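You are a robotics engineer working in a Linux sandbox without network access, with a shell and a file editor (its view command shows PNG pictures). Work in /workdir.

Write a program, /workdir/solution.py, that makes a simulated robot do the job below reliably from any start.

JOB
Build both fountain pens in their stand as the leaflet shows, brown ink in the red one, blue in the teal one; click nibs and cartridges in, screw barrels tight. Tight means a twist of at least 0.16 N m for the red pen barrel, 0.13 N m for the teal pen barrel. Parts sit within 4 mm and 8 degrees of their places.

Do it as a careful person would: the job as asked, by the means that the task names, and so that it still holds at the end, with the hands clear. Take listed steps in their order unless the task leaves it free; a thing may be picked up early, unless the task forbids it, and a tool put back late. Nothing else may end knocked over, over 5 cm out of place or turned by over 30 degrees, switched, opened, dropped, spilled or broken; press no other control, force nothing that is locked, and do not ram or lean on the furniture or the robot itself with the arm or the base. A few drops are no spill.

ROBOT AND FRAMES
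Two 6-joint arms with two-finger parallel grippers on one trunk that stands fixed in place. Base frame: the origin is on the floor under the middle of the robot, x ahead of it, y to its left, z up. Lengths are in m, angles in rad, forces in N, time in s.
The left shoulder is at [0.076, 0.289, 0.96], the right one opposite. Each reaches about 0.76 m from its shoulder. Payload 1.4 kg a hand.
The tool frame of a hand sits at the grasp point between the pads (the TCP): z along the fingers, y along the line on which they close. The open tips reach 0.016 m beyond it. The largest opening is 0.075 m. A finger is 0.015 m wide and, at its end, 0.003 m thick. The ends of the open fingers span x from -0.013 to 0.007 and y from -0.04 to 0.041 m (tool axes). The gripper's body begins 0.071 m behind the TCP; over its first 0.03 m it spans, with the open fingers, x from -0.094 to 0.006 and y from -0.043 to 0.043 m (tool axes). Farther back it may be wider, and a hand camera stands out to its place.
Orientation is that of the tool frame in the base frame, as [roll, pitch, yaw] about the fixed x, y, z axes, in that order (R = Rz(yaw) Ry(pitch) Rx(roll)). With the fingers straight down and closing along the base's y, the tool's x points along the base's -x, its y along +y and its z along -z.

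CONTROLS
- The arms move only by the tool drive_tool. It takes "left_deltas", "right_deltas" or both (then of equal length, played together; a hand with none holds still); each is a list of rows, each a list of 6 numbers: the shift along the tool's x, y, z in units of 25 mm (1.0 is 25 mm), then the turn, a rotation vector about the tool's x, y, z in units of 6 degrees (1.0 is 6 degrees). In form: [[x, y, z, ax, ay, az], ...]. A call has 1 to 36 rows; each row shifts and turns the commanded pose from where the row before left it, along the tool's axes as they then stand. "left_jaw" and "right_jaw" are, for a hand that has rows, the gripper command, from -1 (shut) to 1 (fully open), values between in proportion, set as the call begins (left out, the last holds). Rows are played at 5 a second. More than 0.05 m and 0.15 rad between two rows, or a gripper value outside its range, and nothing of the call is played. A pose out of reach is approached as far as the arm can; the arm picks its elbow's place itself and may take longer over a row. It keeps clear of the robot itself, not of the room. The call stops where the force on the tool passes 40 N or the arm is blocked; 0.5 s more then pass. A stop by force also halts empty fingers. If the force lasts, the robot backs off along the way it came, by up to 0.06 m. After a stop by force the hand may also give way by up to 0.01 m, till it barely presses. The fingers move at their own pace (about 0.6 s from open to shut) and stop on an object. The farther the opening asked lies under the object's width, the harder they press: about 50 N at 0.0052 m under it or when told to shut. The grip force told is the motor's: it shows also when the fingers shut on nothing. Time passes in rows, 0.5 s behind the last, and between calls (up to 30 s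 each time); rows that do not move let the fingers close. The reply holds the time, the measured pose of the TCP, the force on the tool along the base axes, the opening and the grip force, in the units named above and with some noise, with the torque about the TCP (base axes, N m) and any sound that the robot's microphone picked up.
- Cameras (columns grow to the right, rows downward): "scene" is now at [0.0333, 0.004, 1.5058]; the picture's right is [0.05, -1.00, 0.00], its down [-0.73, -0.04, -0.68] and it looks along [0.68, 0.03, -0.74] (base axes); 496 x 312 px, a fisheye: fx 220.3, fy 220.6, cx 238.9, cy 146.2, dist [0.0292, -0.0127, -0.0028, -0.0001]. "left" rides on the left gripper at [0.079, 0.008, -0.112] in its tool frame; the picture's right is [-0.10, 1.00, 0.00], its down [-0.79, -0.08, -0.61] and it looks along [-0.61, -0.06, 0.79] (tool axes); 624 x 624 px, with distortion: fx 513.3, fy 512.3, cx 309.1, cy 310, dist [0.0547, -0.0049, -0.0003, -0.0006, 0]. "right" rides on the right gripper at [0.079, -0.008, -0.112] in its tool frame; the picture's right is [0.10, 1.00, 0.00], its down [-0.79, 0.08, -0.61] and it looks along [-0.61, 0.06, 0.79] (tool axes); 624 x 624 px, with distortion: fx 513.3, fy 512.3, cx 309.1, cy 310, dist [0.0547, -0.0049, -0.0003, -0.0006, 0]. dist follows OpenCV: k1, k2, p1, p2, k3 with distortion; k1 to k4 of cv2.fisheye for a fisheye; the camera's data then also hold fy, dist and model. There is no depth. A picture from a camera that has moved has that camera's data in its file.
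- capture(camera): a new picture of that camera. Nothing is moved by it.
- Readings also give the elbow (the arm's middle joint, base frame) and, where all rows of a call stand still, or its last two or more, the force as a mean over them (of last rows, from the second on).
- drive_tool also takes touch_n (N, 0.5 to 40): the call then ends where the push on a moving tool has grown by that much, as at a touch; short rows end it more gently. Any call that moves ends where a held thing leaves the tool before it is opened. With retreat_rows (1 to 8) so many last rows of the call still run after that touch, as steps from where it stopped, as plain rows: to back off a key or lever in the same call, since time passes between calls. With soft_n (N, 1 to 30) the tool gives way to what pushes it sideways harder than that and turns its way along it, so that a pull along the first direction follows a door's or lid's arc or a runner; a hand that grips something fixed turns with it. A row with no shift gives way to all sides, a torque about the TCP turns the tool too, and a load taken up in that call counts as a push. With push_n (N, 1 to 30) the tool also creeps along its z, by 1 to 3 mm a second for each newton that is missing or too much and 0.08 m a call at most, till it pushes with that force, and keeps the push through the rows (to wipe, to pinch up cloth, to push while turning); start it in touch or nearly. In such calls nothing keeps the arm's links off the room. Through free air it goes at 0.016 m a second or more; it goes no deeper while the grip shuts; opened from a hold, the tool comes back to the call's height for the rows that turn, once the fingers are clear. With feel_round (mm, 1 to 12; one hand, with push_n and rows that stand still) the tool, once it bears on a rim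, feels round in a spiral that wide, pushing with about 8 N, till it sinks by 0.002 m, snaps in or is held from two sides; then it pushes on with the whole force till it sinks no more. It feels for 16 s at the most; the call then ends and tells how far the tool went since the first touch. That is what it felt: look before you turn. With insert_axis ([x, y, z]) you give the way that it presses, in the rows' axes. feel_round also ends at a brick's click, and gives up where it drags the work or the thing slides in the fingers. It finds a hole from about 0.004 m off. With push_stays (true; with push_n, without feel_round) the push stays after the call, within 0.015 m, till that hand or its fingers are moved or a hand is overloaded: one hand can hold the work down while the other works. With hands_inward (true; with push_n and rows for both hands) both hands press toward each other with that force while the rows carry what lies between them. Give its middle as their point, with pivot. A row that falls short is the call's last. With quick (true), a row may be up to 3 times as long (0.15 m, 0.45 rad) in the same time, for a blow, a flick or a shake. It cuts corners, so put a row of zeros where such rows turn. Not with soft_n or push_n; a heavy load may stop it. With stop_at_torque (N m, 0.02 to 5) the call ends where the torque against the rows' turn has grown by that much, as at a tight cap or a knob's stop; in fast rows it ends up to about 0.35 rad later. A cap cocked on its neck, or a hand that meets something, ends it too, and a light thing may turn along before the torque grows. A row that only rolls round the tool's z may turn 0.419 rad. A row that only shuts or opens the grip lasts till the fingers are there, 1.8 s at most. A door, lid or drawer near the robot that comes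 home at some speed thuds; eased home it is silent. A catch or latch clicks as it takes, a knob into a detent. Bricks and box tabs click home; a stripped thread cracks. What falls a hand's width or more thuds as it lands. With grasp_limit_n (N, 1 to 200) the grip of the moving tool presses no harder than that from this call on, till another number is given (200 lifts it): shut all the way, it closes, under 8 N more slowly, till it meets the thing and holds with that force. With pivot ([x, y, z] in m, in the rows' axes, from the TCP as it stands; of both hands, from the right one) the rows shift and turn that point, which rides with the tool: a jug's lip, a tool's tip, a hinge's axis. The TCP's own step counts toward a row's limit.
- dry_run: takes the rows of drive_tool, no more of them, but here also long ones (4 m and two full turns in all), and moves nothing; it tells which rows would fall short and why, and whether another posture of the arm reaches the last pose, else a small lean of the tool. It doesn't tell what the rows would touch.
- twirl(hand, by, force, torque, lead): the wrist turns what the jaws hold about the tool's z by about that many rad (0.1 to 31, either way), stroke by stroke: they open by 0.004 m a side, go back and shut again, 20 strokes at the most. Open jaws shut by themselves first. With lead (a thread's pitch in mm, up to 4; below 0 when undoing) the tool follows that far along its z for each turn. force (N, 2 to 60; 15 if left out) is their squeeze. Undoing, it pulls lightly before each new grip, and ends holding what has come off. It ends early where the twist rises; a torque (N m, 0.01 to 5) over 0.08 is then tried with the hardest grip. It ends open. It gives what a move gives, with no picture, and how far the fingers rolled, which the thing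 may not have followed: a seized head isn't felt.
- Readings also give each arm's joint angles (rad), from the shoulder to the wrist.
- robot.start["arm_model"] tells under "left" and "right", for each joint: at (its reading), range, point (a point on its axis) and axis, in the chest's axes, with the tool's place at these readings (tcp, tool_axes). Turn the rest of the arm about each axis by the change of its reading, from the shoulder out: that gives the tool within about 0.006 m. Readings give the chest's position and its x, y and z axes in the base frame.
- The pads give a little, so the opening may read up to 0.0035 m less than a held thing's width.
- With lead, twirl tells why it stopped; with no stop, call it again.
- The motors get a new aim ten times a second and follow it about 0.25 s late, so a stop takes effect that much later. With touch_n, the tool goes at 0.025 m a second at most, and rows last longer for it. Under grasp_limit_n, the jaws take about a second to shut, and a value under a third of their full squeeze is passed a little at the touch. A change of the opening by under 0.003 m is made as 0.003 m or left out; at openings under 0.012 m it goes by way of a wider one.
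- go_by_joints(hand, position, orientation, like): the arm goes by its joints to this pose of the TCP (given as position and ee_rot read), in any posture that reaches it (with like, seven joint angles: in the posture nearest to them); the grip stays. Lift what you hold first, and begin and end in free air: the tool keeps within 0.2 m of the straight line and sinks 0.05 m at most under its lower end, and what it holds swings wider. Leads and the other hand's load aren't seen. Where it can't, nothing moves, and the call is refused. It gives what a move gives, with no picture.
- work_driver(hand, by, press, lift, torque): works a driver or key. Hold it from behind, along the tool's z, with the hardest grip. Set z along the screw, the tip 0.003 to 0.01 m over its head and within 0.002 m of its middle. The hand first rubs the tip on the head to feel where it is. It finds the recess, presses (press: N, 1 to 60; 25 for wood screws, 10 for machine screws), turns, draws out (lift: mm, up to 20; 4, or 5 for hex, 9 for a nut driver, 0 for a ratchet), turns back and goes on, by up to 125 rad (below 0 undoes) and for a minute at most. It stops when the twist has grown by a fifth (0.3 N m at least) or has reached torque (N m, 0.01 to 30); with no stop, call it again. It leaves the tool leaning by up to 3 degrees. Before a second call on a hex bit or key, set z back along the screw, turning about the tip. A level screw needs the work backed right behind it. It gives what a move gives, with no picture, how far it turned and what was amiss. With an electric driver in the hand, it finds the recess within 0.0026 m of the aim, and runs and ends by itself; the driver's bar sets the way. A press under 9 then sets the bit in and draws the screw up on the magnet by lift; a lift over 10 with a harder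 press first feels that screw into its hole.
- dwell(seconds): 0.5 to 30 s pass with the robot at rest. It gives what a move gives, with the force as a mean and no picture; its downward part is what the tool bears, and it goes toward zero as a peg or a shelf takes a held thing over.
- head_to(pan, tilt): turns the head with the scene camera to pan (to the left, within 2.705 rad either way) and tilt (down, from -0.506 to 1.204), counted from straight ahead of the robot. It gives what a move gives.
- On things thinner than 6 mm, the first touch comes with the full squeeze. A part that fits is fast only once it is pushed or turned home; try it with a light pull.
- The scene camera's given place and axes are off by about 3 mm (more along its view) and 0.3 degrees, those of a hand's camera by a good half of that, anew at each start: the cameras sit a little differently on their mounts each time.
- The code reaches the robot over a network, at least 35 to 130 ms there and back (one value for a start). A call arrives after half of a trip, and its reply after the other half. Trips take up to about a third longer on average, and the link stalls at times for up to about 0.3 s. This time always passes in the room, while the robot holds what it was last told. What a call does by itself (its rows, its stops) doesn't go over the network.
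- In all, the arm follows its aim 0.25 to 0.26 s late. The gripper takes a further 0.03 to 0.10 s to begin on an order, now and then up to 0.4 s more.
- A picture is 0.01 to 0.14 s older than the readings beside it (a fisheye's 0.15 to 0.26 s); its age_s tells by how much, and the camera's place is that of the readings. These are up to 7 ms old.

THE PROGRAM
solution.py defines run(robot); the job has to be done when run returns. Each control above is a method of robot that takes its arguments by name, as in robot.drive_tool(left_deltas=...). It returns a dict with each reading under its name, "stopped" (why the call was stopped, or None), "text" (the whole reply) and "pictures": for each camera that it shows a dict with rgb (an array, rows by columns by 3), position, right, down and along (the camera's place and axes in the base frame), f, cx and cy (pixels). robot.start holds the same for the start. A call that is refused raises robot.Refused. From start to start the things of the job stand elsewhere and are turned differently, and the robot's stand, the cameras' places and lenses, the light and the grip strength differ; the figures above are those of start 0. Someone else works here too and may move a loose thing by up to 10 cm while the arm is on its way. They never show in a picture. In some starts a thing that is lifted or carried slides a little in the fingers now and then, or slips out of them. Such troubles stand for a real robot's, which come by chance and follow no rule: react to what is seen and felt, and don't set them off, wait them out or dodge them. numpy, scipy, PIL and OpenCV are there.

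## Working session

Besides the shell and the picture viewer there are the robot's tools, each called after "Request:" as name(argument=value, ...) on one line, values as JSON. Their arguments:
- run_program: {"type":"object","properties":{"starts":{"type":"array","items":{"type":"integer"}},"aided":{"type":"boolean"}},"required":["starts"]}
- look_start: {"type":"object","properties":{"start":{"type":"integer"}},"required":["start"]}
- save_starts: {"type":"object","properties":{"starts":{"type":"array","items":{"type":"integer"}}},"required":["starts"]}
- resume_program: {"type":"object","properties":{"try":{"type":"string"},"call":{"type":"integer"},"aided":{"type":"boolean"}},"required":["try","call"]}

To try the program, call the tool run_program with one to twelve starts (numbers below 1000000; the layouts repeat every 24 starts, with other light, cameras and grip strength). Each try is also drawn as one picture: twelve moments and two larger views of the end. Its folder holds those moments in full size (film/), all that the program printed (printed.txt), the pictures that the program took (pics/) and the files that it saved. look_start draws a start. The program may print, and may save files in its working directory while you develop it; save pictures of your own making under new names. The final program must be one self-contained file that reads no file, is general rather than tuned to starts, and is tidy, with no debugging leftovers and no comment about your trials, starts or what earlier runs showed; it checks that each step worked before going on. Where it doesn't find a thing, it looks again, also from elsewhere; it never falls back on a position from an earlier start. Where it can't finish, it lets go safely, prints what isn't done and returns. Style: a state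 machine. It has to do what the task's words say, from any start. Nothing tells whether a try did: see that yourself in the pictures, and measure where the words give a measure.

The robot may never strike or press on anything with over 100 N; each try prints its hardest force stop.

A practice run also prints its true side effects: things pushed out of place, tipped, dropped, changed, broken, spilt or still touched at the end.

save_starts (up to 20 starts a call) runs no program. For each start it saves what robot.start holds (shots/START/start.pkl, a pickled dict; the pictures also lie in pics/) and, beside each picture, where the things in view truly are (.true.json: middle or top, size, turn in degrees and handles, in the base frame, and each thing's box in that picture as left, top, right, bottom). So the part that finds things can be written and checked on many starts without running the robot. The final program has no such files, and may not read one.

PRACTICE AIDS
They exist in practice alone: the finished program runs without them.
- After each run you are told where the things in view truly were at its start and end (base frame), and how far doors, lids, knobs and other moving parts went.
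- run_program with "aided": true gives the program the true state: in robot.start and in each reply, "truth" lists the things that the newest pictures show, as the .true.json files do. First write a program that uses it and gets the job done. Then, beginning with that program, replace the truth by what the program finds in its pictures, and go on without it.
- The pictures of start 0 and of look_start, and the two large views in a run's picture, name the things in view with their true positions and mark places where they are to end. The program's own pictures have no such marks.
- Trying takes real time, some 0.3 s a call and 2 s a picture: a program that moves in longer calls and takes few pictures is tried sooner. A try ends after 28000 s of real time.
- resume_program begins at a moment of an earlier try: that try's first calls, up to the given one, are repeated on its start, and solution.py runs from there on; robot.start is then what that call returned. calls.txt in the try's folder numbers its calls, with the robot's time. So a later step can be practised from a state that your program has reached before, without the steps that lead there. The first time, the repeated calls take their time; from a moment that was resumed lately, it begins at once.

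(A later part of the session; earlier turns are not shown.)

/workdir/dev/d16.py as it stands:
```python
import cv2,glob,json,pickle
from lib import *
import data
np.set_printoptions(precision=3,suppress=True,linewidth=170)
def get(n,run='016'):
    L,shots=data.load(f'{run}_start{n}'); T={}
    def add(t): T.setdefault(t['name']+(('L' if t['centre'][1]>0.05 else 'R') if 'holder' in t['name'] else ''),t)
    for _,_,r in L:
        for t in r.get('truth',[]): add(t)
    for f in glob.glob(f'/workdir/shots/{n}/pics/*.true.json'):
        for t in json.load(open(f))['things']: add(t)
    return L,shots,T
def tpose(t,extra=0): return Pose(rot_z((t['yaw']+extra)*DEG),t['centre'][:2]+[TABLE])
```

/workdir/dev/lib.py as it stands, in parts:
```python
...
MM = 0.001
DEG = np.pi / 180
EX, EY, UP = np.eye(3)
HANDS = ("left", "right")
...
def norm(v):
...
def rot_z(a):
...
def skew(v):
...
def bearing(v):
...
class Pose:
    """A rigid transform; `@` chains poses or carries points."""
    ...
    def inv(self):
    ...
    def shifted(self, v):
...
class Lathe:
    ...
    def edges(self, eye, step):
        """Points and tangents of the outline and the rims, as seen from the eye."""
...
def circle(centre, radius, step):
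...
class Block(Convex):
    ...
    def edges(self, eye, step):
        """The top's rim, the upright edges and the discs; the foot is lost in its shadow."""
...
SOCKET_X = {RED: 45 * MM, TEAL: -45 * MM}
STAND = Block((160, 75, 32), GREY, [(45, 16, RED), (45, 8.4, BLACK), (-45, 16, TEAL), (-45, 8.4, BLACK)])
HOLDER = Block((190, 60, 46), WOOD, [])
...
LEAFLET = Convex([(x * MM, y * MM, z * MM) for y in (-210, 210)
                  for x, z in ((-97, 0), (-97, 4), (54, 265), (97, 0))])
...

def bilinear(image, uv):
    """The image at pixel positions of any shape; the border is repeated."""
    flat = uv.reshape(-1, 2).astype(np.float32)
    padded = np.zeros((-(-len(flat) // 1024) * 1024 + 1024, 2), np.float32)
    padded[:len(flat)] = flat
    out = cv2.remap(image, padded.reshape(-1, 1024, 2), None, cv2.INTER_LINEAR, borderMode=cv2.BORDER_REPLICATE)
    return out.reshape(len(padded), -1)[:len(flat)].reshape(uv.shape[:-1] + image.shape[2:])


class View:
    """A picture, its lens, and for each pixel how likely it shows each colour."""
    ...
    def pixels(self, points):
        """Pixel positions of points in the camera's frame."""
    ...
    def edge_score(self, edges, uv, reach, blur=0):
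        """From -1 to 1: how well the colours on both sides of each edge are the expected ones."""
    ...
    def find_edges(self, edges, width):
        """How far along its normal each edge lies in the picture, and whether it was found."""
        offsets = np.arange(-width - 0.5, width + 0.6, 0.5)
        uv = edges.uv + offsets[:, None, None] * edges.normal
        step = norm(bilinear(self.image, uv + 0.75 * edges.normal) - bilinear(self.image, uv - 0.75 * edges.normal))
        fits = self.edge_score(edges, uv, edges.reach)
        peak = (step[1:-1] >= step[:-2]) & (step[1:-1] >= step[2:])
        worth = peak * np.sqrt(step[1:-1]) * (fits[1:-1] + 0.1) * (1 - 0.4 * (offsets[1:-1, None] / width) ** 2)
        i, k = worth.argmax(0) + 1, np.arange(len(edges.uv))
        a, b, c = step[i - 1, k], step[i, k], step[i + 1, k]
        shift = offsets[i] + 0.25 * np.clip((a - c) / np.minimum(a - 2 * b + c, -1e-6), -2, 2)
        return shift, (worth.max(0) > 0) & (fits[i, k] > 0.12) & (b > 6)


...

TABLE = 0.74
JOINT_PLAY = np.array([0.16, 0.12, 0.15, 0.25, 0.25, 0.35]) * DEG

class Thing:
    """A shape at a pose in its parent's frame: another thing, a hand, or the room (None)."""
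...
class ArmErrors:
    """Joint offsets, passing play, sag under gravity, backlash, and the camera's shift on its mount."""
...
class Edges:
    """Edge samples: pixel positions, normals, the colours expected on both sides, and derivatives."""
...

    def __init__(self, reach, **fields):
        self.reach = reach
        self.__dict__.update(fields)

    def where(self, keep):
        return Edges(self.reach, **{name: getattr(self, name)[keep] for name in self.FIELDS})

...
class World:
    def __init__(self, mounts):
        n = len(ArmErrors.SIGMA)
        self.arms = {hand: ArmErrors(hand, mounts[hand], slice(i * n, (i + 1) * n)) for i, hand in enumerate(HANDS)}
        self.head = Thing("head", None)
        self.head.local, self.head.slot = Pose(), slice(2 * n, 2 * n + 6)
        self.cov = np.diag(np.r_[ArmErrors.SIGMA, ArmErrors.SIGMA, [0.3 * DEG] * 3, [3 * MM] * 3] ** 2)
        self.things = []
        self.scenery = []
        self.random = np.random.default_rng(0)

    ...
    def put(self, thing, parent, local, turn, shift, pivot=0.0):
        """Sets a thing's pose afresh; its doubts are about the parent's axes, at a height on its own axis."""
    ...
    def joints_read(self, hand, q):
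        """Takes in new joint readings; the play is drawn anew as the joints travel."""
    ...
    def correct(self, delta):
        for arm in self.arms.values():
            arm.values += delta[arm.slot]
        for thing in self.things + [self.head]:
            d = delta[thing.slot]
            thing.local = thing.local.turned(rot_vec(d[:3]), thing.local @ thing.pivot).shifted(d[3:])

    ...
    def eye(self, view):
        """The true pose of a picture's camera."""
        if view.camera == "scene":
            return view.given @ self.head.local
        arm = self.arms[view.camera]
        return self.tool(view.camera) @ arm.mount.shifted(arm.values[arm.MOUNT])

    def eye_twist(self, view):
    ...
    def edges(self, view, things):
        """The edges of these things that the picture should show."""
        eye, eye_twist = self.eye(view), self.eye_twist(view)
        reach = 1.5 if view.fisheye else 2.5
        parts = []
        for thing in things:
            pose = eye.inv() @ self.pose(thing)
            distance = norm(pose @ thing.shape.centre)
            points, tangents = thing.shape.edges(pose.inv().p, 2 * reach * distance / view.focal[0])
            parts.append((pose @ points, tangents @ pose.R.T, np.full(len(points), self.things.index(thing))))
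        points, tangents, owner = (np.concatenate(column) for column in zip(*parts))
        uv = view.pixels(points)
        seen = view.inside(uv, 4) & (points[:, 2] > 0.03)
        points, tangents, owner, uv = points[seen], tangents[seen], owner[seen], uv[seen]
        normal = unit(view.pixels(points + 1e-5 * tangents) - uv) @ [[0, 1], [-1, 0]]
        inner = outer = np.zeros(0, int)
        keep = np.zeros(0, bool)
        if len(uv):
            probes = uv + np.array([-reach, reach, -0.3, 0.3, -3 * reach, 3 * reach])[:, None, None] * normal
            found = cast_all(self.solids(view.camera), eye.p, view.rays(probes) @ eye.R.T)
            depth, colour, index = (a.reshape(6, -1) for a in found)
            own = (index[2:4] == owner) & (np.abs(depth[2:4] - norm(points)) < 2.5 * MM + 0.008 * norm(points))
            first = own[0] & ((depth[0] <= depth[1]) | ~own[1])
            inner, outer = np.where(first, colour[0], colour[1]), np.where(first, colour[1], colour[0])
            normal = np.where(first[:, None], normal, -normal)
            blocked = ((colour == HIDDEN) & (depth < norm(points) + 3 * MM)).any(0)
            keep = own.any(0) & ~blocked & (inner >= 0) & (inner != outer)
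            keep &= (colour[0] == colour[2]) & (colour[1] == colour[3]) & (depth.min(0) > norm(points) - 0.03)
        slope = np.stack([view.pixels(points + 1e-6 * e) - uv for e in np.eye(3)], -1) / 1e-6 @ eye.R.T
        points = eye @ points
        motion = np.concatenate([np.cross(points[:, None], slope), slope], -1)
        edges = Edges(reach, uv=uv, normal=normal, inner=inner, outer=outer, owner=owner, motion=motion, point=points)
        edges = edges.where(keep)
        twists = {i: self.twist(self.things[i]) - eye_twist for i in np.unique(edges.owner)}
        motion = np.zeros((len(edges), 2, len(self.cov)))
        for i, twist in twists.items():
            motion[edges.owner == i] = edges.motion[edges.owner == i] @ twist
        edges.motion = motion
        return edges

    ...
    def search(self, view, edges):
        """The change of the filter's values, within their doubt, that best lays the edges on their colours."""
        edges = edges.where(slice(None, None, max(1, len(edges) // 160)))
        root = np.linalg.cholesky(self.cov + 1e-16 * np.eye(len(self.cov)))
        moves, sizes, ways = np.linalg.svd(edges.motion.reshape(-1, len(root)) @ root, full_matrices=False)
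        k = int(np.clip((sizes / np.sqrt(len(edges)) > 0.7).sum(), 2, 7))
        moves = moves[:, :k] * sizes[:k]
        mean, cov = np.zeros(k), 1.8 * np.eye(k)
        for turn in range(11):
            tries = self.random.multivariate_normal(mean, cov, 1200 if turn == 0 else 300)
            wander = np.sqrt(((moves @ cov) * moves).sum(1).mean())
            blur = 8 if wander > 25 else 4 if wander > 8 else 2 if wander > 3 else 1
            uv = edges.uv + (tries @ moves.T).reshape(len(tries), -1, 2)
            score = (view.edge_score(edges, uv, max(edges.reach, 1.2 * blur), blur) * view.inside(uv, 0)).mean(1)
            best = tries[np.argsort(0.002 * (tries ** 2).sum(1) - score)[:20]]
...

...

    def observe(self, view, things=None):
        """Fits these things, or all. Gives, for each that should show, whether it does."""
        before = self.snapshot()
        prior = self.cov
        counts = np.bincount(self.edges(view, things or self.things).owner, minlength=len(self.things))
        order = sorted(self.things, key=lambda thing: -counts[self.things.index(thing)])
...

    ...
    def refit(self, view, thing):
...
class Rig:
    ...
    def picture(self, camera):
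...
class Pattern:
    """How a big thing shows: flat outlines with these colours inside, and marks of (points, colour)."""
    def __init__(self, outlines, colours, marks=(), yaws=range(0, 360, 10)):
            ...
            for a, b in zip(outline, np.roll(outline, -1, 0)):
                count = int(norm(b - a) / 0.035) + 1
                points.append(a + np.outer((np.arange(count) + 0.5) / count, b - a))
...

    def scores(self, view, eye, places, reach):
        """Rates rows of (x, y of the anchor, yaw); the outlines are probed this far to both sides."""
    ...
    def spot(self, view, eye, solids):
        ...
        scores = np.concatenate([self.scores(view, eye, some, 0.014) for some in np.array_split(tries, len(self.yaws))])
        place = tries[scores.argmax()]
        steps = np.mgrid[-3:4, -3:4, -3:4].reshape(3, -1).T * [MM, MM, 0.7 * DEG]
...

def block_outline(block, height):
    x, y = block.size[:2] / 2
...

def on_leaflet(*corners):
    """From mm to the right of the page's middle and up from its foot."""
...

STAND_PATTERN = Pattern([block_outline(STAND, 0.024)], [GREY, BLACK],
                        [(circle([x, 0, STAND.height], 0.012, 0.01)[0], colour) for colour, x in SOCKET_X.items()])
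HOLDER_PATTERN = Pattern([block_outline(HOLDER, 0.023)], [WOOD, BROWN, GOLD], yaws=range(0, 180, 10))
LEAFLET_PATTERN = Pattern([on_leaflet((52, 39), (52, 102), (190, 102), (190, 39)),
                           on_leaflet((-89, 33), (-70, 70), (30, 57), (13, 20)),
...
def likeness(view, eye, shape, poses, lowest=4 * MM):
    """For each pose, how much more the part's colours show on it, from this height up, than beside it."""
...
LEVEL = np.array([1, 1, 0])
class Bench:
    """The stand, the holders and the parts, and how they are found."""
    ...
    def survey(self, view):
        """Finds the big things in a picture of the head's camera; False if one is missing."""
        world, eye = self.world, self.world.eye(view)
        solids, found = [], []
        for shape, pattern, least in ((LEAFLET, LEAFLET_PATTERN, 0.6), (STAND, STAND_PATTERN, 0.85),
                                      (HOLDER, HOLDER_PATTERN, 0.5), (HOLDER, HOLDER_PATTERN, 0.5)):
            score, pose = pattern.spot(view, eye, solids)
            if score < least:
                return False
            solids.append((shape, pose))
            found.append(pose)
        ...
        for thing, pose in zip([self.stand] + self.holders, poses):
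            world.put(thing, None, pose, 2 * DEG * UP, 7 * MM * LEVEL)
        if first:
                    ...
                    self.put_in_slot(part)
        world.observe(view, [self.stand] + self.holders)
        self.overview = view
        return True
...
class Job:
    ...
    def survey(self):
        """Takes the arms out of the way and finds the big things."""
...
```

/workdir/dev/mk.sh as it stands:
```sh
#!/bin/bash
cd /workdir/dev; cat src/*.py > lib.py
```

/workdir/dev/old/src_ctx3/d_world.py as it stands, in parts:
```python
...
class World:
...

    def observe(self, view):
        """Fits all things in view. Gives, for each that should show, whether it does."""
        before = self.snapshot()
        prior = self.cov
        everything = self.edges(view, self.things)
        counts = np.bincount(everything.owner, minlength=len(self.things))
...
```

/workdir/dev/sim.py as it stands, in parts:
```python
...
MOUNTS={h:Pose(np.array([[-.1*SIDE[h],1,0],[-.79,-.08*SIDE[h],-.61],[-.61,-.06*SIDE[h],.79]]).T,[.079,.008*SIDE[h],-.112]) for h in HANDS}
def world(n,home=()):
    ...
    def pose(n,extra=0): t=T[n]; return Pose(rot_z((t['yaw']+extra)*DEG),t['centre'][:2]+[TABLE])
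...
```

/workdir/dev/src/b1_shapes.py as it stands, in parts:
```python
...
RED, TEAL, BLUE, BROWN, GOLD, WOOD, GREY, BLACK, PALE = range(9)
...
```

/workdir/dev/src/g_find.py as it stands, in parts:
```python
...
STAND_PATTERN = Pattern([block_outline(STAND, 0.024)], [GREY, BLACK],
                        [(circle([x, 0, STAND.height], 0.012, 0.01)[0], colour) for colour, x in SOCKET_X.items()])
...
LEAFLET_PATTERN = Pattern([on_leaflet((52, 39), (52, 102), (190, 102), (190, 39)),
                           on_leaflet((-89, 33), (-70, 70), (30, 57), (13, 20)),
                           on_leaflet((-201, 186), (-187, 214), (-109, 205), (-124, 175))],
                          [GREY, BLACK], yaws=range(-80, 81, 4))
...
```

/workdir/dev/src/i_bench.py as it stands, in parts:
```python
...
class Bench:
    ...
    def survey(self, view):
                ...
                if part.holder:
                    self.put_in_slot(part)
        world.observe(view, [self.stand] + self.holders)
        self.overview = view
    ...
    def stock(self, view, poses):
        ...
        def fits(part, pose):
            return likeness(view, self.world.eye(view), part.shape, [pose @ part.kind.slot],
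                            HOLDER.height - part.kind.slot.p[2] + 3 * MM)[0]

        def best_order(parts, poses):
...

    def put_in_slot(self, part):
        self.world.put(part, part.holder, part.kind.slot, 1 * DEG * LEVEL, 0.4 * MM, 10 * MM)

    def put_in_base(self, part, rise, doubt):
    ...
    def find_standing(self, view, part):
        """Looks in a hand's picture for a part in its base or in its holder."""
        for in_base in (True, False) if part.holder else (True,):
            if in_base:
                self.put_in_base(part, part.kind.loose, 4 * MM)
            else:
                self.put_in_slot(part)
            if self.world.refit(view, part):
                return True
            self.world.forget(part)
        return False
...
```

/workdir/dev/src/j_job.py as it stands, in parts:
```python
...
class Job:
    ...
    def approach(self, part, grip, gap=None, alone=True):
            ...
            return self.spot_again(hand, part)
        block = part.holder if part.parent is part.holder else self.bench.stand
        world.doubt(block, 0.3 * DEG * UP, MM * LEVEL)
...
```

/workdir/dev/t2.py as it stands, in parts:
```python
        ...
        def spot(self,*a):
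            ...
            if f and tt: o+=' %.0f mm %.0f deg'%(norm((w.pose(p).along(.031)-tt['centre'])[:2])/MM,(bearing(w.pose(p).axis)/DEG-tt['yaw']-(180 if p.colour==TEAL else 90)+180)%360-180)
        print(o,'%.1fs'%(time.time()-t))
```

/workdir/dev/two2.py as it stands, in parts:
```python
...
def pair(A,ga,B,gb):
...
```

View /workdir/dev/m.png

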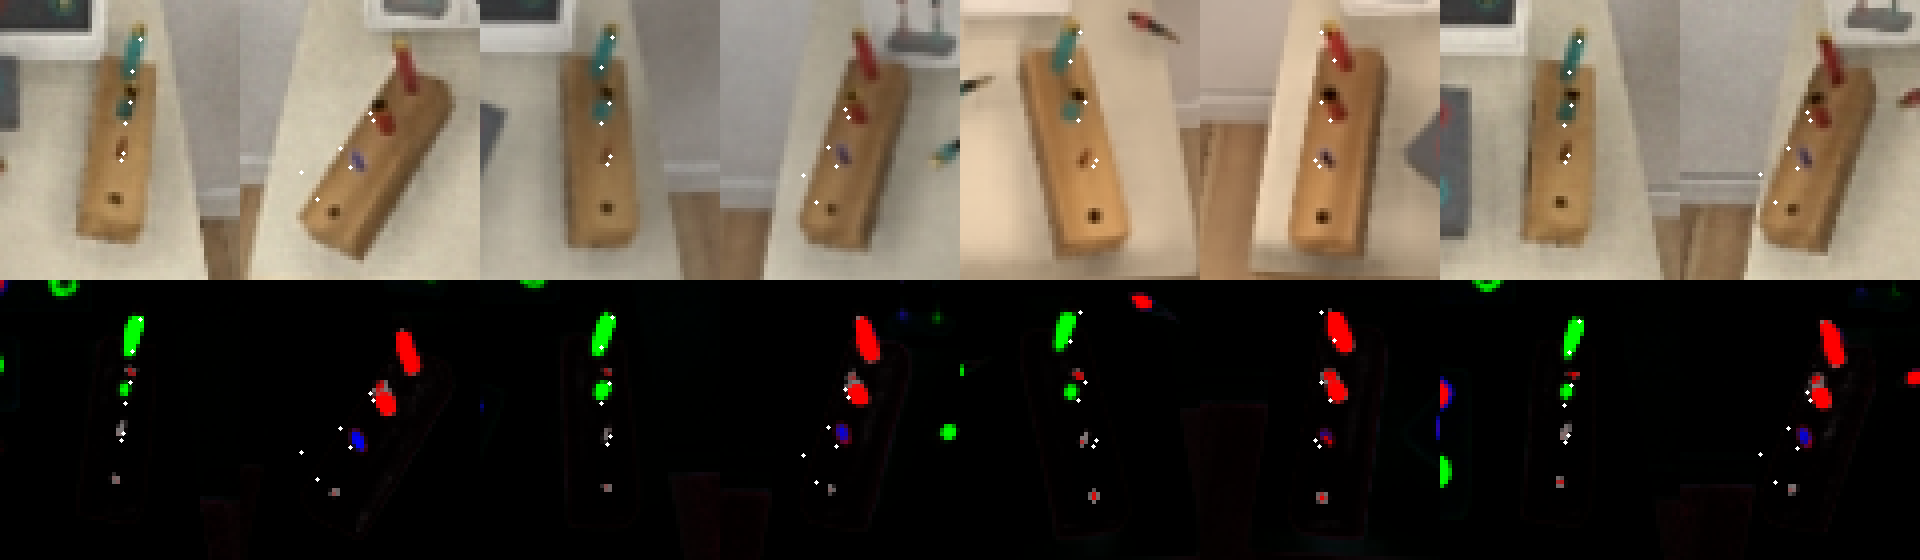

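```bash
cd /workdir/dev; python3 - <<'E'
p='src/i_bench.py'; s=open(p).read()
s=s.replace('''            return likeness(view, self.world.eye(view), part.shape, [pose @ part.kind.slot],
                            HOLDER.height - part.kind.slot.p[2] + 3 * MM)[0]
''','''            nearby = [(pose @ part.kind.slot).shifted(shift) for shift in np.mgrid[-2:3, -4:5, :1].reshape(3, -1).T * 3 * MM]
            return likeness(view, self.world.eye(view), part.shape, nearby, HOLDER.height - part.kind.slot.p[2] + 3 * MM).max()
''')
s=s.replace('''        for in_base in (True, False) if part.holder else (True,):
            if in_base:
                self.put_in_base(part, part.kind.loose, 4 * MM)
            else:
                self.put_in_slot(part)
            if self.world.refit(view, part):
                return True
''','''        for holder in [None] + (self.holders if part.holder else []):
            if holder:
                self.put_in_slot(part, holder)
            else:
                self.put_in_base(part, part.kind.loose, 4 * MM)
            if self.world.refit(view, part):
                return True
''')
s=s.replace('''    def put_in_slot(self, part):
        self.world.put(part, part.holder, part''','''    def put_in_slot(self, part, holder):
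        self.world.put(part, holder, part''')
s=s.replace("self.put_in_slot(part)\n        world.observe","self.put_in_slot(part, part.holder)\n        world.observe")
open(p,'w').write(s)
p='src/j_job.py'; s=open(p).read()
s=s.replace("block = part.holder if part.parent is part.holder else self.bench.stand","block = part.parent if part.parent in self.bench.holders else self.bench.stand")
open(p,'w').write(s)
E
./mk.sh; sed -i "s/        print(o,'%.1fs'%(time.time()-t))/        print(o,'%.1fs'%(time.time()-t),[round(getattr(h,'share',0),2) for h in b.holders])/" t2.py; export OMP_NUM_THREADS=1; python3 t2.py 2>&1 | cut -c1-200
```

```text
0 006 [0.87 1.48 0.89 0.72] st 6 0 parts 19 13 19 13 18 13 | 0.60 7 mm -2 deg | 0.58 10 mm 5 deg 0.6s [0, 0]
0 013 [0.86 1.52 0.88 0.7 ] st 7 0 parts 19 12 19 12 18 12 | 0.51 6 mm 3 deg | 0.58 9 mm 0 deg 0.6s [0, 0]
1 005 [0.94 1.57 0.89 0.75] st 8 1 parts 16 9 17 8 14 8 | 0.53 7 mm 3 deg | 0.52 12 mm 1 deg 0.5s [1.0, 0]
1 012 [0.93 1.62 0.89 0.77] st 9 0 parts 26 10 28 9 24 10 | 0.57 8 mm -2 deg | 0.58 14 mm 1 deg 0.6s [0.95, 0]
2 005 [0.9  1.64 0.81 0.77] st 1 0 parts 10 11 11 11 11 10 | 0.49 6 mm -178 deg | 0.49 4 mm -2 deg 0.5s [0, 0]
2 012 [0.91 1.64 0.83 0.79] st 2 0 parts 11 10 12 12 10 13 | 0.45 5 mm -178 deg | 0.42 4 mm 3 deg 0.5s [0, 0]
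3 006 [0.91 1.73 0.82 0.81] st 7 1 parts 11 3 11 1 11 2 | 0.48 7 mm 2 deg | 0.44 8 mm 5 deg 0.4s [0, 0]
3 013 [0.91 1.76 0.88 0.83] st 7 -0 parts 12 2 12 1 12 2 | 0.47 8 mm 2 deg | 0.47 6 mm 0 deg 0.5s [0, 0]
4 006 [0.94 1.62 0.87 0.82] st 8 -1 parts 5 4 7 5 4 4 | 0.46 12 mm -177 deg | 0.52 9 mm 2 deg 0.5s [0, 0]
4 013 [0.94 1.63 0.82 0.81] st 6 -0 parts 6 4 8 3 5 4 | 0.46 12 mm 178 deg | 0.50 6 mm 2 deg 0.6s [0, 0]
5 005 [0.92 1.63 0.86 0.76] st 4 0 parts 10 9 11 8 10 9 | 0.42 8 mm 9 deg | 0.49 9 mm 8 deg 0.6s [0, 0]
5 012 [0.93 1.57 0.87 0.79] st 7 -0 parts 11 9 13 9 11 11 | 0.40 10 mm 4 deg | 0.46 9 mm -2 deg 0.6s [0, 0]
6 006 [0.92 1.73 0.88 0.83] st 8 1 parts 13 7 14 7 12 6 | 0.45 13 mm 1 deg | 0.55 9 mm -1 deg 0.5s [0, 0]
6 013 [0.92 1.62 0.89 0.8 ] st 9 0 parts 14 14 15 14 13 14 | 0.40 14 mm 1 deg | 0.51 9 mm -1 deg 0.5s [0, 0]
7 005 [0.93 1.41 0.9  0.81] st 2 1 parts 9 4 9 4 9 3 | 0.58 3 mm 179 deg | 0.49 9 mm 0 deg 0.5s [1.0, 0]
7 012 [0.91 1.53 0.89 0.84] st 4 1 parts 10 5 9 5 11 4 | 0.52 4 mm 179 deg | 0.46 7 mm 0 deg 0.5s [1.0, 0]
8 005 [0.93 1.58 0.89 0.88] st 6 0 parts 5 6 6 6 4 6 | 0.47 13 mm -178 deg | 0.49 4 mm 0 deg 0.5s [0, 0]
8 012 [0.9  1.62 0.92 0.87] st 4 0 parts 7 8 9 8 6 9 | 0.44 8 mm 177 deg | 0.45 3 mm 0 deg 0.5s [0, 0]
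9 005 [0.9  1.66 0.94 0.74] st 10 -0 parts 13 3 12 3 12 3 | 0.49 6 mm -180 deg | 0.51 8 mm 5 deg 0.5s [0, 0]
9 012 [0.93 1.66 0.92 0.8 ] st 8 -0 parts 14 2 14 2 12 2 | 0.50 6 mm -180 deg | 0.45 9 mm 0 deg 0.6s [0, 0]
10 005 [0.91 1.49 0.86 0.85] st 5 0 parts 14 12 14 12 15 12 | 0.44 3 mm -176 deg | 0.47 6 mm 3 deg 0.5s [0, 0]
10 012 [0.93 1.48 0.86 0.84] st 5 1 parts 8 11 8 12 8 13 | 0.49 2 mm 179 deg | 0.44 5 mm -2 deg 0.6s [1.0, 0]
11 005 [0.88 1.51 0.84 0.56] st 11 0 parts 9 11 9 11 9 11 | 0.58 12 mm -178 deg | 0.47 13 mm -1 deg 0.6s [0, 0]
11 012 [0.88 1.51 0.85 0.53] st 11 -0 parts 12 13 12 14 12 14 | 0.57 11 mm -178 deg | 0.56 14 mm -1 deg 0.6s [0, 0]
```

```bash
cd /workdir/dev; cat > t3.py <<'E'
from sim import *
import d16,time
def mkview(s):
    p=dict(s['pic']); p['rgb']=cv2.imread(p['file'])[:,:,::-1]; return View(s['cam'],p)
ims=[]
PAL=np.zeros((PALE+1,3)); 
for c,v in {RED:(0,0,255),TEAL:(200,200,0),BLUE:(255,0,0),BROWN:(0,60,120),GOLD:(0,255,255),WOOD:(60,150,220),GREY:(128,128,128),BLACK:(0,0,0),PALE:(255,255,255)}.items(): PAL[c]=v
for n,k in ((0,-2),(1,-1),(9,-1),(11,-1)):
    L,shots,T=d16.get(n)
    s=[s for s in shots if s['cam']=='scene' and 'file' in s['pic'] and '000_' not in s['pic']['file']][k]
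    w=World(MOUNTS)
    for h in HANDS: w.joints_read(h,np.delete(s['r'][h+'_joint angles'],2))
    b=Bench(w); v=mkview(s); b.survey(v); eye=w.eye(v)
    for ho in b.holders:
        P=w.pose(ho); c=v.pixels(eye.inv()@(P.p+.05*UP)); x0,y0=int(c[0])-30,int(c[1])-35
        crop=lambda a:cv2.resize(a[y0:y0+70,x0:x0+60],None,fx=4,fy=4,interpolation=cv2.INTER_NEAREST)
        im=crop(np.clip(v.image[:,:,::-1],0,255).astype(np.uint8)).copy()
        lk=crop(np.einsum('cij,ck->ijk',v.likely,PAL).clip(0,255).astype(np.uint8)).copy()
        for z in(0,.046):
            u=((v.pixels(eye.inv()@(P@block_outline(HOLDER,z)))-[x0,y0]+.5)*4).round().astype(np.int32)
            for a in(im,lk): cv2.polylines(a,[u],True,(0,255,0),1)
        ims.append(np.vstack([im,lk]))
cv2.imwrite('m.png',np.hstack(ims))
E
export OMP_NUM_THREADS=1; python3 t3.py 2>&1 | cut -c1-200; sed -n '/^class Block/,/^class Lathe/p' src/b1_shapes.py | head -60
```

```text
class Block(Convex):
    """A box on the table; its top bears discs of (x, radius in mm, colour), later ones uppermost."""

    def __init__(self, size, colour, discs):
        self.size = np.array(size, float) * MM
        x, y, self.height = self.size * [0.5, 0.5, 1]
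        super().__init__(box_corners((-x, x), (-y, y), (0, self.height)), colour)
        self.discs = [(x * MM, r * MM, c) for x, r, c in discs]

    def cast(self, eye, rays):
        t, colours = super().cast(eye, rays)
        at = eye + rays * np.where(np.isfinite(t), t, 0)[:, None]
        on_top = np.abs(at[:, 2] - self.height) < 1e-5
        for x, r, colour in self.discs:
            colours[on_top & (np.hypot(at[:, 0] - x, at[:, 1]) < r)] = colour
        return t, colours

    def edges(self, eye, step):
        """The top's rim, the upright edges and the discs; the foot is lost in its shadow."""
        x, y = self.size[:2] / 2
        top = [np.array([sx * x, sy * y, self.height]) for sx, sy in ((1, 1), (-1, 1), (-1, -1), (1, -1))]
        lines = list(zip(top, top[1:] + top[:1])) + [(p, p * [1, 1, 0.15]) for p in top]
        points, tangents = [], []
        for a, b in lines:
            n = max(2, int(norm(b - a) / (2 * step)))
            points.append(a + np.outer((np.arange(n) + 0.5) / n, b - a))
            tangents.append(np.tile(unit(b - a), (n, 1)))
        for x, r, _ in self.discs:
            ring, ring_tangents = circle([x, 0, self.height], r, step)
            points.append(ring)
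            tangents.append(ring_tangents)
        return np.vstack(points), np.vstack(tangents)

    def distance(self, points):
        out = np.abs(points - self.centre) - self.size / 2
        return norm(np.maximum(out, 0)) + np.minimum(out.max(-1), 0)
```

View /workdir/dev/m.png

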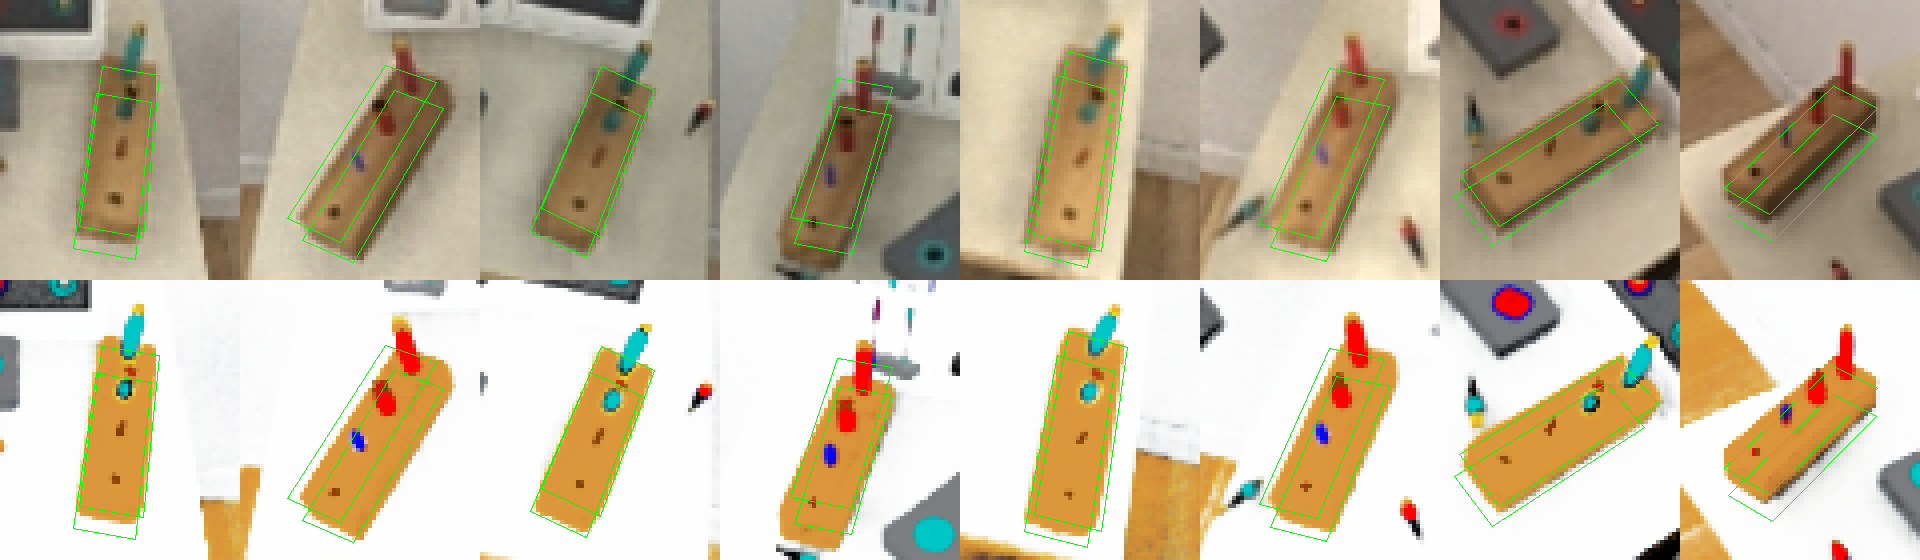

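```bash
cd /workdir/dev; python3 - <<'E'
p='src/g_find.py'; s=open(p).read()
a=s.index("        place = tries[scores.argmax()]"); b=s.index("def block_outline")
s=s[:a]+'''        return scores.max(), self.fitted(view, eye, self.pose_at(tries[scores.argmax()]))

    def pose_at(self, place):
        R = rot_z(place[2])
        return Pose(R, np.r_[place[:2], TABLE] - R @ (self.anchor * [1, 1, 0]))

    def fitted(self, view, eye, pose):
        place = np.r_[(pose @ self.anchor)[:2], bearing(pose.R[:, 0])]
        steps = np.mgrid[-3:4, -3:4, -3:4].reshape(3, -1).T * [MM, MM, 0.7 * DEG]
        for size, reach in ((4, 0.010), (2, 0.006), (1, 0.004)):
            tries = place + size * steps
            place = tries[self.scores(view, eye, tries, reach).argmax()]
        return self.pose_at(place)


class BlockPattern(Pattern):
    """A block is first sought by its outline at half its height, then fitted by the patch of the table that it hides."""

    def __init__(self, block, *looks):
        super().__init__([np.c_[block.size[:2] / 2 * [(1, 1), (-1, 1), (-1, -1), (1, -1)], [block.height / 2] * 4]], *looks)
        self.corners = np.maximum(block.corners, [-1, -1, 3 * MM])

    def fitted(self, view, eye, pose):
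        seen_from = pose.inv() @ eye.p
        hidden = seen_from + (self.corners - seen_from) * seen_from[2] / (seen_from[2] - self.corners[:, 2:])
        return Pattern([hidden[ConvexHull(hidden[:, :2]).vertices]], self.colours, self.marks).fitted(view, eye, pose)


'''+s[s.index("def on_leaflet"):]
a=s.index("STAND_PATTERN"); b=s.index("LEAFLET_PATTERN")
s=s[:a]+'''STAND_PATTERN = BlockPattern(STAND, [GREY, BLACK],
                             [(circle([x, 0, STAND.height], 0.012, 0.01)[0], colour) for colour, x in SOCKET_X.items()])
HOLDER_PATTERN = BlockPattern(HOLDER, [WOOD, BROWN, GOLD], (), range(0, 180, 10))
'''+s[b:]
s=s.replace("count = int(norm(b - a) / 0.035) + 1","count = int(norm(b - a) / 0.03) + 1")
open(p,'w').write(s)
p='src/i_bench.py'; s=open(p).read()
s=s.replace("        world.observe(view, [self.stand] + self.holders)\n","").replace("2 * DEG * UP, 7 * MM * LEVEL","2 * DEG * UP, 8 * MM * LEVEL")
open(p,'w').write(s)
p='src/d_world.py'; s=open(p).read()
s=s.replace('''        self.head = Thing("head", None)
        self.head.local, self.head.slot = Pose(), slice(2 * n, 2 * n + 6)
        self.cov = np.diag(np.r_[ArmErrors.SIGMA, ArmErrors.SIGMA, [0.3 * DEG] * 3, [3 * MM] * 3] ** 2)
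''','''        self.cov = np.diag(np.tile(ArmErrors.SIGMA, 2) ** 2)
''').replace("self.things + [self.head]","self.things").replace("return view.given @ self.head.local","return view.given")
s=s.replace('''        if view.camera == "scene":
            out, R = np.zeros((6, len(self.cov))), view.given.R
            out[:, self.head.slot] = np.block([[R, np.zeros((3, 3))], [skew(view.given.p) @ R, R]])
            return out
''','')
s=s.replace("reach = 1.5 if view.fisheye else 2.5","reach = EDGE_REACH")
s=s.replace('''    def observe(self, view, things=None):
        """Fits these things, or all. Gives, for each that should show, whether it does."""''','''    def observe(self, view):
        """Fits all things to a hand's picture. Gives, for each that should show, whether it does."""''').replace("self.edges(view, things or self.things)","self.edges(view, self.things)")
s=s.replace("TABLE = 0.74\n","TABLE = 0.74\n")
s=s.replace("        reach = EDGE_REACH\n","").replace("2 * reach * distance","2 * EDGE_REACH * distance").replace("np.array([-reach, reach, -0.3, 0.3, -3 * reach, 3 * reach])[:, None, None]","EDGE_REACH * np.array([-1, 1, -0.12, 0.12, -3, 3])[:, None, None]")
s=s.replace("Edges(reach, uv=","Edges(uv=").replace('''    def __init__(self, reach, **fields):
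        self.reach = reach
''','''    def __init__(self, **fields):
''').replace("Edges(self.reach, **","Edges(**").replace("max(edges.reach, 1.2 * blur)","max(EDGE_REACH, 1.2 * blur)")
open(p,'w').write(s)
p='src/c_vision.py'; s=open(p).read()
s=s.replace("self.edge_score(edges, uv, edges.reach)","self.edge_score(edges, uv, EDGE_REACH)").replace("\n\ndef bilinear","EDGE_REACH = 2.5\n\n\ndef bilinear",1)
open(p,'w').write(s)
E
./mk.sh; head -30 src/a_geom.py; grep -n "EDGE_REACH" lib.py | head -3; sed -i 's/block_outline(HOLDER,z)/np.c_[HOLDER.size[:2]\/2*[(1,1),(-1,1),(-1,-1),(1,-1)],[z]*4]/' t3.py; export OMP_NUM_THREADS=1; python3 t2.py 2>&1 | cut -c1-120; python3 t3.py
```

```text
"""Builds two fountain pens in their stand: caps, nib sections, ink cartridges, barrels.

The arms are soft and their readings are degrees off, so everything is done by sight. Shape models
of the things are fitted to the edges in the pictures, and one Kalman filter holds the poses of the
things, the poses of held parts in the fingers and the errors of both arms. A state machine takes
each part through find, pick, (hand over), insert, (screw) and check.
"""
import functools
import itertools

import cv2
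import numpy as np
from scipy.spatial import ConvexHull, cKDTree
from scipy.spatial.transform import Rotation

# ---------------------------------------------------------------------------------------------
# Geometry and kinematics
# ---------------------------------------------------------------------------------------------

MM = 0.001
DEG = np.pi / 180
EX, EY, UP = np.eye(3)
HANDS = ("left", "right")
SIDE = {"left": 1, "right": -1}
OTHER = {"left": "right", "right": "left"}

UPPER_ARM = 0.264
FOREARM = np.array([0.245, 0.0, 0.06])
WRIST_LINK = 0.074
WRIST_TO_TCP = np.array([0.044, 0.0, 0.1663])
473:EDGE_REACH = 2.5
572:        fits = self.edge_score(edges, uv, EDGE_REACH)
834:            points, tangents = thing.shape.edges(pose.inv().p, 2 * EDGE_REACH * distance / view.focal[0])
0 006 [0.83 1.4  0.86 0.68] st 6 0 parts 6 5 5 6 6 5 | 0.60 6 mm -2 deg | 0.58 9 mm 5 deg 0.5s [0, 0]
0 013 [0.82 1.36 0.86 0.67] st 6 2 parts 4 5 4 6 4 5 | 0.51 6 mm 3 deg | 0.58 8 mm 0 deg 0.5s [0, 0]
1 005 [0.87 1.53 0.86 0.71] st 9 0 parts 11 6 11 5 10 5 | 0.54 8 mm 3 deg | 0.52 12 mm 1 deg 0.5s [0, 0]
1 012 [0.87 1.55 0.87 0.78] st 9 1 parts 11 5 11 5 11 5 | 0.57 8 mm -2 deg | 0.58 14 mm 1 deg 0.6s [0, 0]
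2 005 [0.89 1.64 0.8  0.74] st 1 -0 parts 2 2 2 2 3 1 | 0.49 5 mm -178 deg | 0.49 3 mm -2 deg 0.4s [0, 0]
2 012 [0.87 1.61 0.81 0.76] st 1 -0 parts 2 4 2 3 2 2 | 0.45 5 mm -178 deg | 0.42 3 mm 3 deg 0.4s [0, 0]
3 006 [0.88 1.66 0.79 0.79] st 5 0 parts 4 5 4 5 3 5 | 0.48 7 mm 2 deg | 0.44 7 mm 5 deg 0.4s [0, 0]
3 013 [0.88 1.67 0.81 0.8 ] st 6 -0 parts 6 6 5 7 5 7 | 0.47 8 mm 2 deg | 0.47 6 mm 0 deg 0.5s [0, 0]
4 006 [0.87 1.64 0.86 0.82] st 7 -1 parts 9 7 8 6 9 6 | 0.46 11 mm -177 deg | 0.52 8 mm 2 deg 0.4s [0, 0]
4 013 [0.88 1.62 0.83 0.81] st 6 -0 parts 7 5 7 5 7 5 | 0.46 12 mm 178 deg | 0.50 6 mm 2 deg 0.5s [0, 0]
5 005 [0.87 1.58 0.84 0.74] st 3 0 parts 5 4 5 4 5 4 | 0.42 7 mm 9 deg | 0.49 8 mm 8 deg 0.4s [0, 0]
5 012 [0.86 1.63 0.85 0.74] st 5 -0 parts 5 4 5 4 6 4 | 0.40 8 mm 4 deg | 0.46 7 mm -2 deg 0.5s [0, 0]
6 006 [0.87 1.7  0.84 0.79] st 8 -0 parts 9 8 9 8 8 8 | 0.45 13 mm 1 deg | 0.55 8 mm -1 deg 0.4s [0, 0]
6 013 [0.86 1.61 0.86 0.8 ] st 9 1 parts 8 9 9 8 8 9 | 0.40 14 mm 1 deg | 0.51 9 mm -1 deg 0.5s [0, 0]
7 005 [0.89 1.37 0.87 0.79] st 1 1 parts 2 2 3 3 2 2 | 0.58 3 mm 179 deg | 0.49 6 mm 0 deg 0.5s [0, 0]
7 012 [0.87 1.48 0.89 0.83] st 3 1 parts 3 5 4 5 3 4 | 0.52 3 mm 179 deg | 0.46 8 mm 0 deg 0.6s [0, 0]
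8 005 [0.88 1.54 0.86 0.85] st 3 0 parts 5 4 5 4 5 4 | 0.47 12 mm -178 deg | 0.49 3 mm 0 deg 0.5s [0, 0]
8 012 [0.86 1.54 0.88 0.85] st 3 -0 parts 4 3 4 3 4 3 | 0.44 7 mm 177 deg | 0.45 2 mm 0 deg 0.6s [0, 0]
9 005 [0.86 1.69 0.9  0.68] st 8 0 parts 9 6 9 5 9 5 | 0.50 5 mm -180 deg | 0.51 7 mm 5 deg 0.5s [0, 0]
9 012 [0.86 1.69 0.9  0.77] st 7 0 parts 8 5 8 5 8 5 | 0.50 5 mm -180 deg | 0.45 9 mm 0 deg 0.6s [0, 0]
10 005 [0.87 1.37 0.84 0.83] st 5 0 parts 6 4 6 4 7 4 | 0.44 2 mm -176 deg | 0.47 5 mm 3 deg 0.5s [0, 0]
10 012 [0.89 1.42 0.81 0.81] st 4 0 parts 5 4 6 4 5 4 | 0.49 3 mm 179 deg | 0.45 4 mm -2 deg 0.6s [0, 0]
11 005 [0.83 1.46 0.86 0.55] st 10 -0 parts 11 9 10 10 10 9 | 0.58 12 mm -178 deg | 0.47 13 mm -1 deg 0.7s [0, 0]
11 012 [0.84 1.37 0.84 0.55] st 10 0 parts 10 10 9 11 9 10 | 0.57 10 mm -178 deg | 0.56 13 mm -1 deg 0.7s [0, 0]
```

```bash
cd /workdir/dev; python3 - <<'E'
p='src/g_find.py'; s=open(p).read()
s=s.replace('''        return scores.max(), self.fitted(view, eye, self.pose_at(tries[scores.argmax()]))
''','''        found = []
        for _ in range(4):
            place = tries[scores.argmax()]
            found.append(self.fitted(view, eye, self.pose_at(place)))
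            scores[norm(tries[:, :2] - place[:2]) < 0.06] = -1
        return max(found, key=lambda pair: pair[0])
''')
s=s.replace("        return self.pose_at(place)\n","        return self.scores(view, eye, place[None], 0.009)[0], self.pose_at(place)\n")
open(p,'w').write(s)
E
./mk.sh; cat >> t2.py <<'E'
        sol=[(LEAFLET,w.scenery[0][1]),(STAND,w.pose(b.stand))]+[(HOLDER,w.pose(h)) for h in b.holders]
        print('      false',np.round([P.spot(v,w.eye(v),sol)[0] for P in(LEAFLET_PATTERN,STAND_PATTERN,HOLDER_PATTERN)],2))
E
export OMP_NUM_THREADS=1; python3 t2.py 2>&1 | cut -c1-62 | paste - -
```

```text
0 006 [0.86 1.74 0.92 0.87] st 6 0 parts 6 5 5 6 6 5 | 0.60 6 	      false [0.18 0.57 0.42]
0 013 [0.85 1.76 0.92 0.89] st 6 2 parts 4 5 4 6 4 5 | 0.51 6 	      false [0.26 0.62 0.4 ]
1 005 [0.88 1.77 0.92 0.86] st 9 0 parts 11 6 11 5 10 5 | 0.54	      false [0.14 0.3  0.41]
1 012 [0.88 1.8  0.92 0.87] st 9 1 parts 11 5 11 5 11 5 | 0.57	      false [0.24 0.41 0.45]
2 005 [0.88 1.83 0.91 0.88] st 1 -0 parts 2 2 2 2 3 1 | 0.49 5	      false [0.2 0.3 0.4]
2 012 [0.89 1.83 0.9  0.89] st 1 -0 parts 2 4 2 3 2 2 | 0.45 5	      false [0.25 0.42 0.42]
3 006 [0.91 1.81 0.89 0.84] st 5 0 parts 4 5 4 5 3 5 | 0.48 7 	      false [0.26 0.31 0.38]
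3 013 [0.88 1.81 0.89 0.86] st 6 -0 parts 6 6 5 7 5 7 | 0.47 8	      false [0.34 0.41 0.38]
4 006 [0.88 1.82 0.9  0.9 ] st 7 -1 parts 9 7 8 6 9 6 | 0.46 1	      false [0.24 0.31 0.35]
4 013 [0.89 1.79 0.9  0.9 ] st 6 -0 parts 7 5 7 5 7 5 | 0.46 1	      false [0.35 0.39 0.38]
5 005 [0.89 1.8  0.92 0.85] st 3 0 parts 5 4 5 4 5 4 | 0.42 7 	      false [0.18 0.62 0.42]
5 012 [0.88 1.78 0.92 0.91] st 5 -0 parts 5 4 5 4 6 4 | 0.40 8	      false [0.27 0.51 0.43]
6 006 [0.89 1.84 0.92 0.88] st 8 -0 parts 9 8 9 8 8 8 | 0.45 1	      false [0.24 0.71 0.41]
6 013 [0.89 1.82 0.91 0.89] st 9 1 parts 8 9 9 8 8 9 | 0.40 14	      false [0.29 0.46 0.42]
7 005 [0.88 1.63 0.9  0.85] st 1 1 parts 2 2 3 3 2 2 | 0.58 3 	      false [0.19 0.81 0.4 ]
7 012 [0.88 1.67 0.91 0.88] st 3 1 parts 3 5 4 5 3 4 | 0.52 3 	      false [0.3  0.79 0.42]
8 005 [0.88 1.8  0.9  0.89] st 3 0 parts 5 4 5 4 5 4 | 0.47 12	      false [0.19 0.79 0.37]
8 012 [0.89 1.79 0.89 0.88] st 3 -0 parts 4 3 4 3 4 3 | 0.44 7	      false [0.26 0.41 0.41]
9 005 [0.87 1.82 0.92 0.91] st 8 0 parts 9 6 9 5 9 5 | 0.50 5 	      false [0.28 0.31 0.39]
9 012 [0.88 1.84 0.92 0.91] st 7 0 parts 8 5 8 5 8 5 | 0.50 5 	      false [0.3  0.52 0.4 ]
10 005 [0.89 1.71 0.91 0.88] st 5 0 parts 6 4 6 4 7 4 | 0.44 2	      false [0.21 0.63 0.42]
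10 012 [0.88 1.76 0.92 0.89] st 4 0 parts 5 4 6 4 5 4 | 0.49 3	      false [0.27 0.66 0.38]
11 005 [0.87 1.74 0.89 0.82] st 10 -0 parts 11 9 10 10 10 9 | 	      false [0.21 0.8  0.41]
11 012 [0.86 1.73 0.87 0.75] st 10 0 parts 10 10 9 11 9 10 | 0	      false [0.24 0.78 0.4 ]
```

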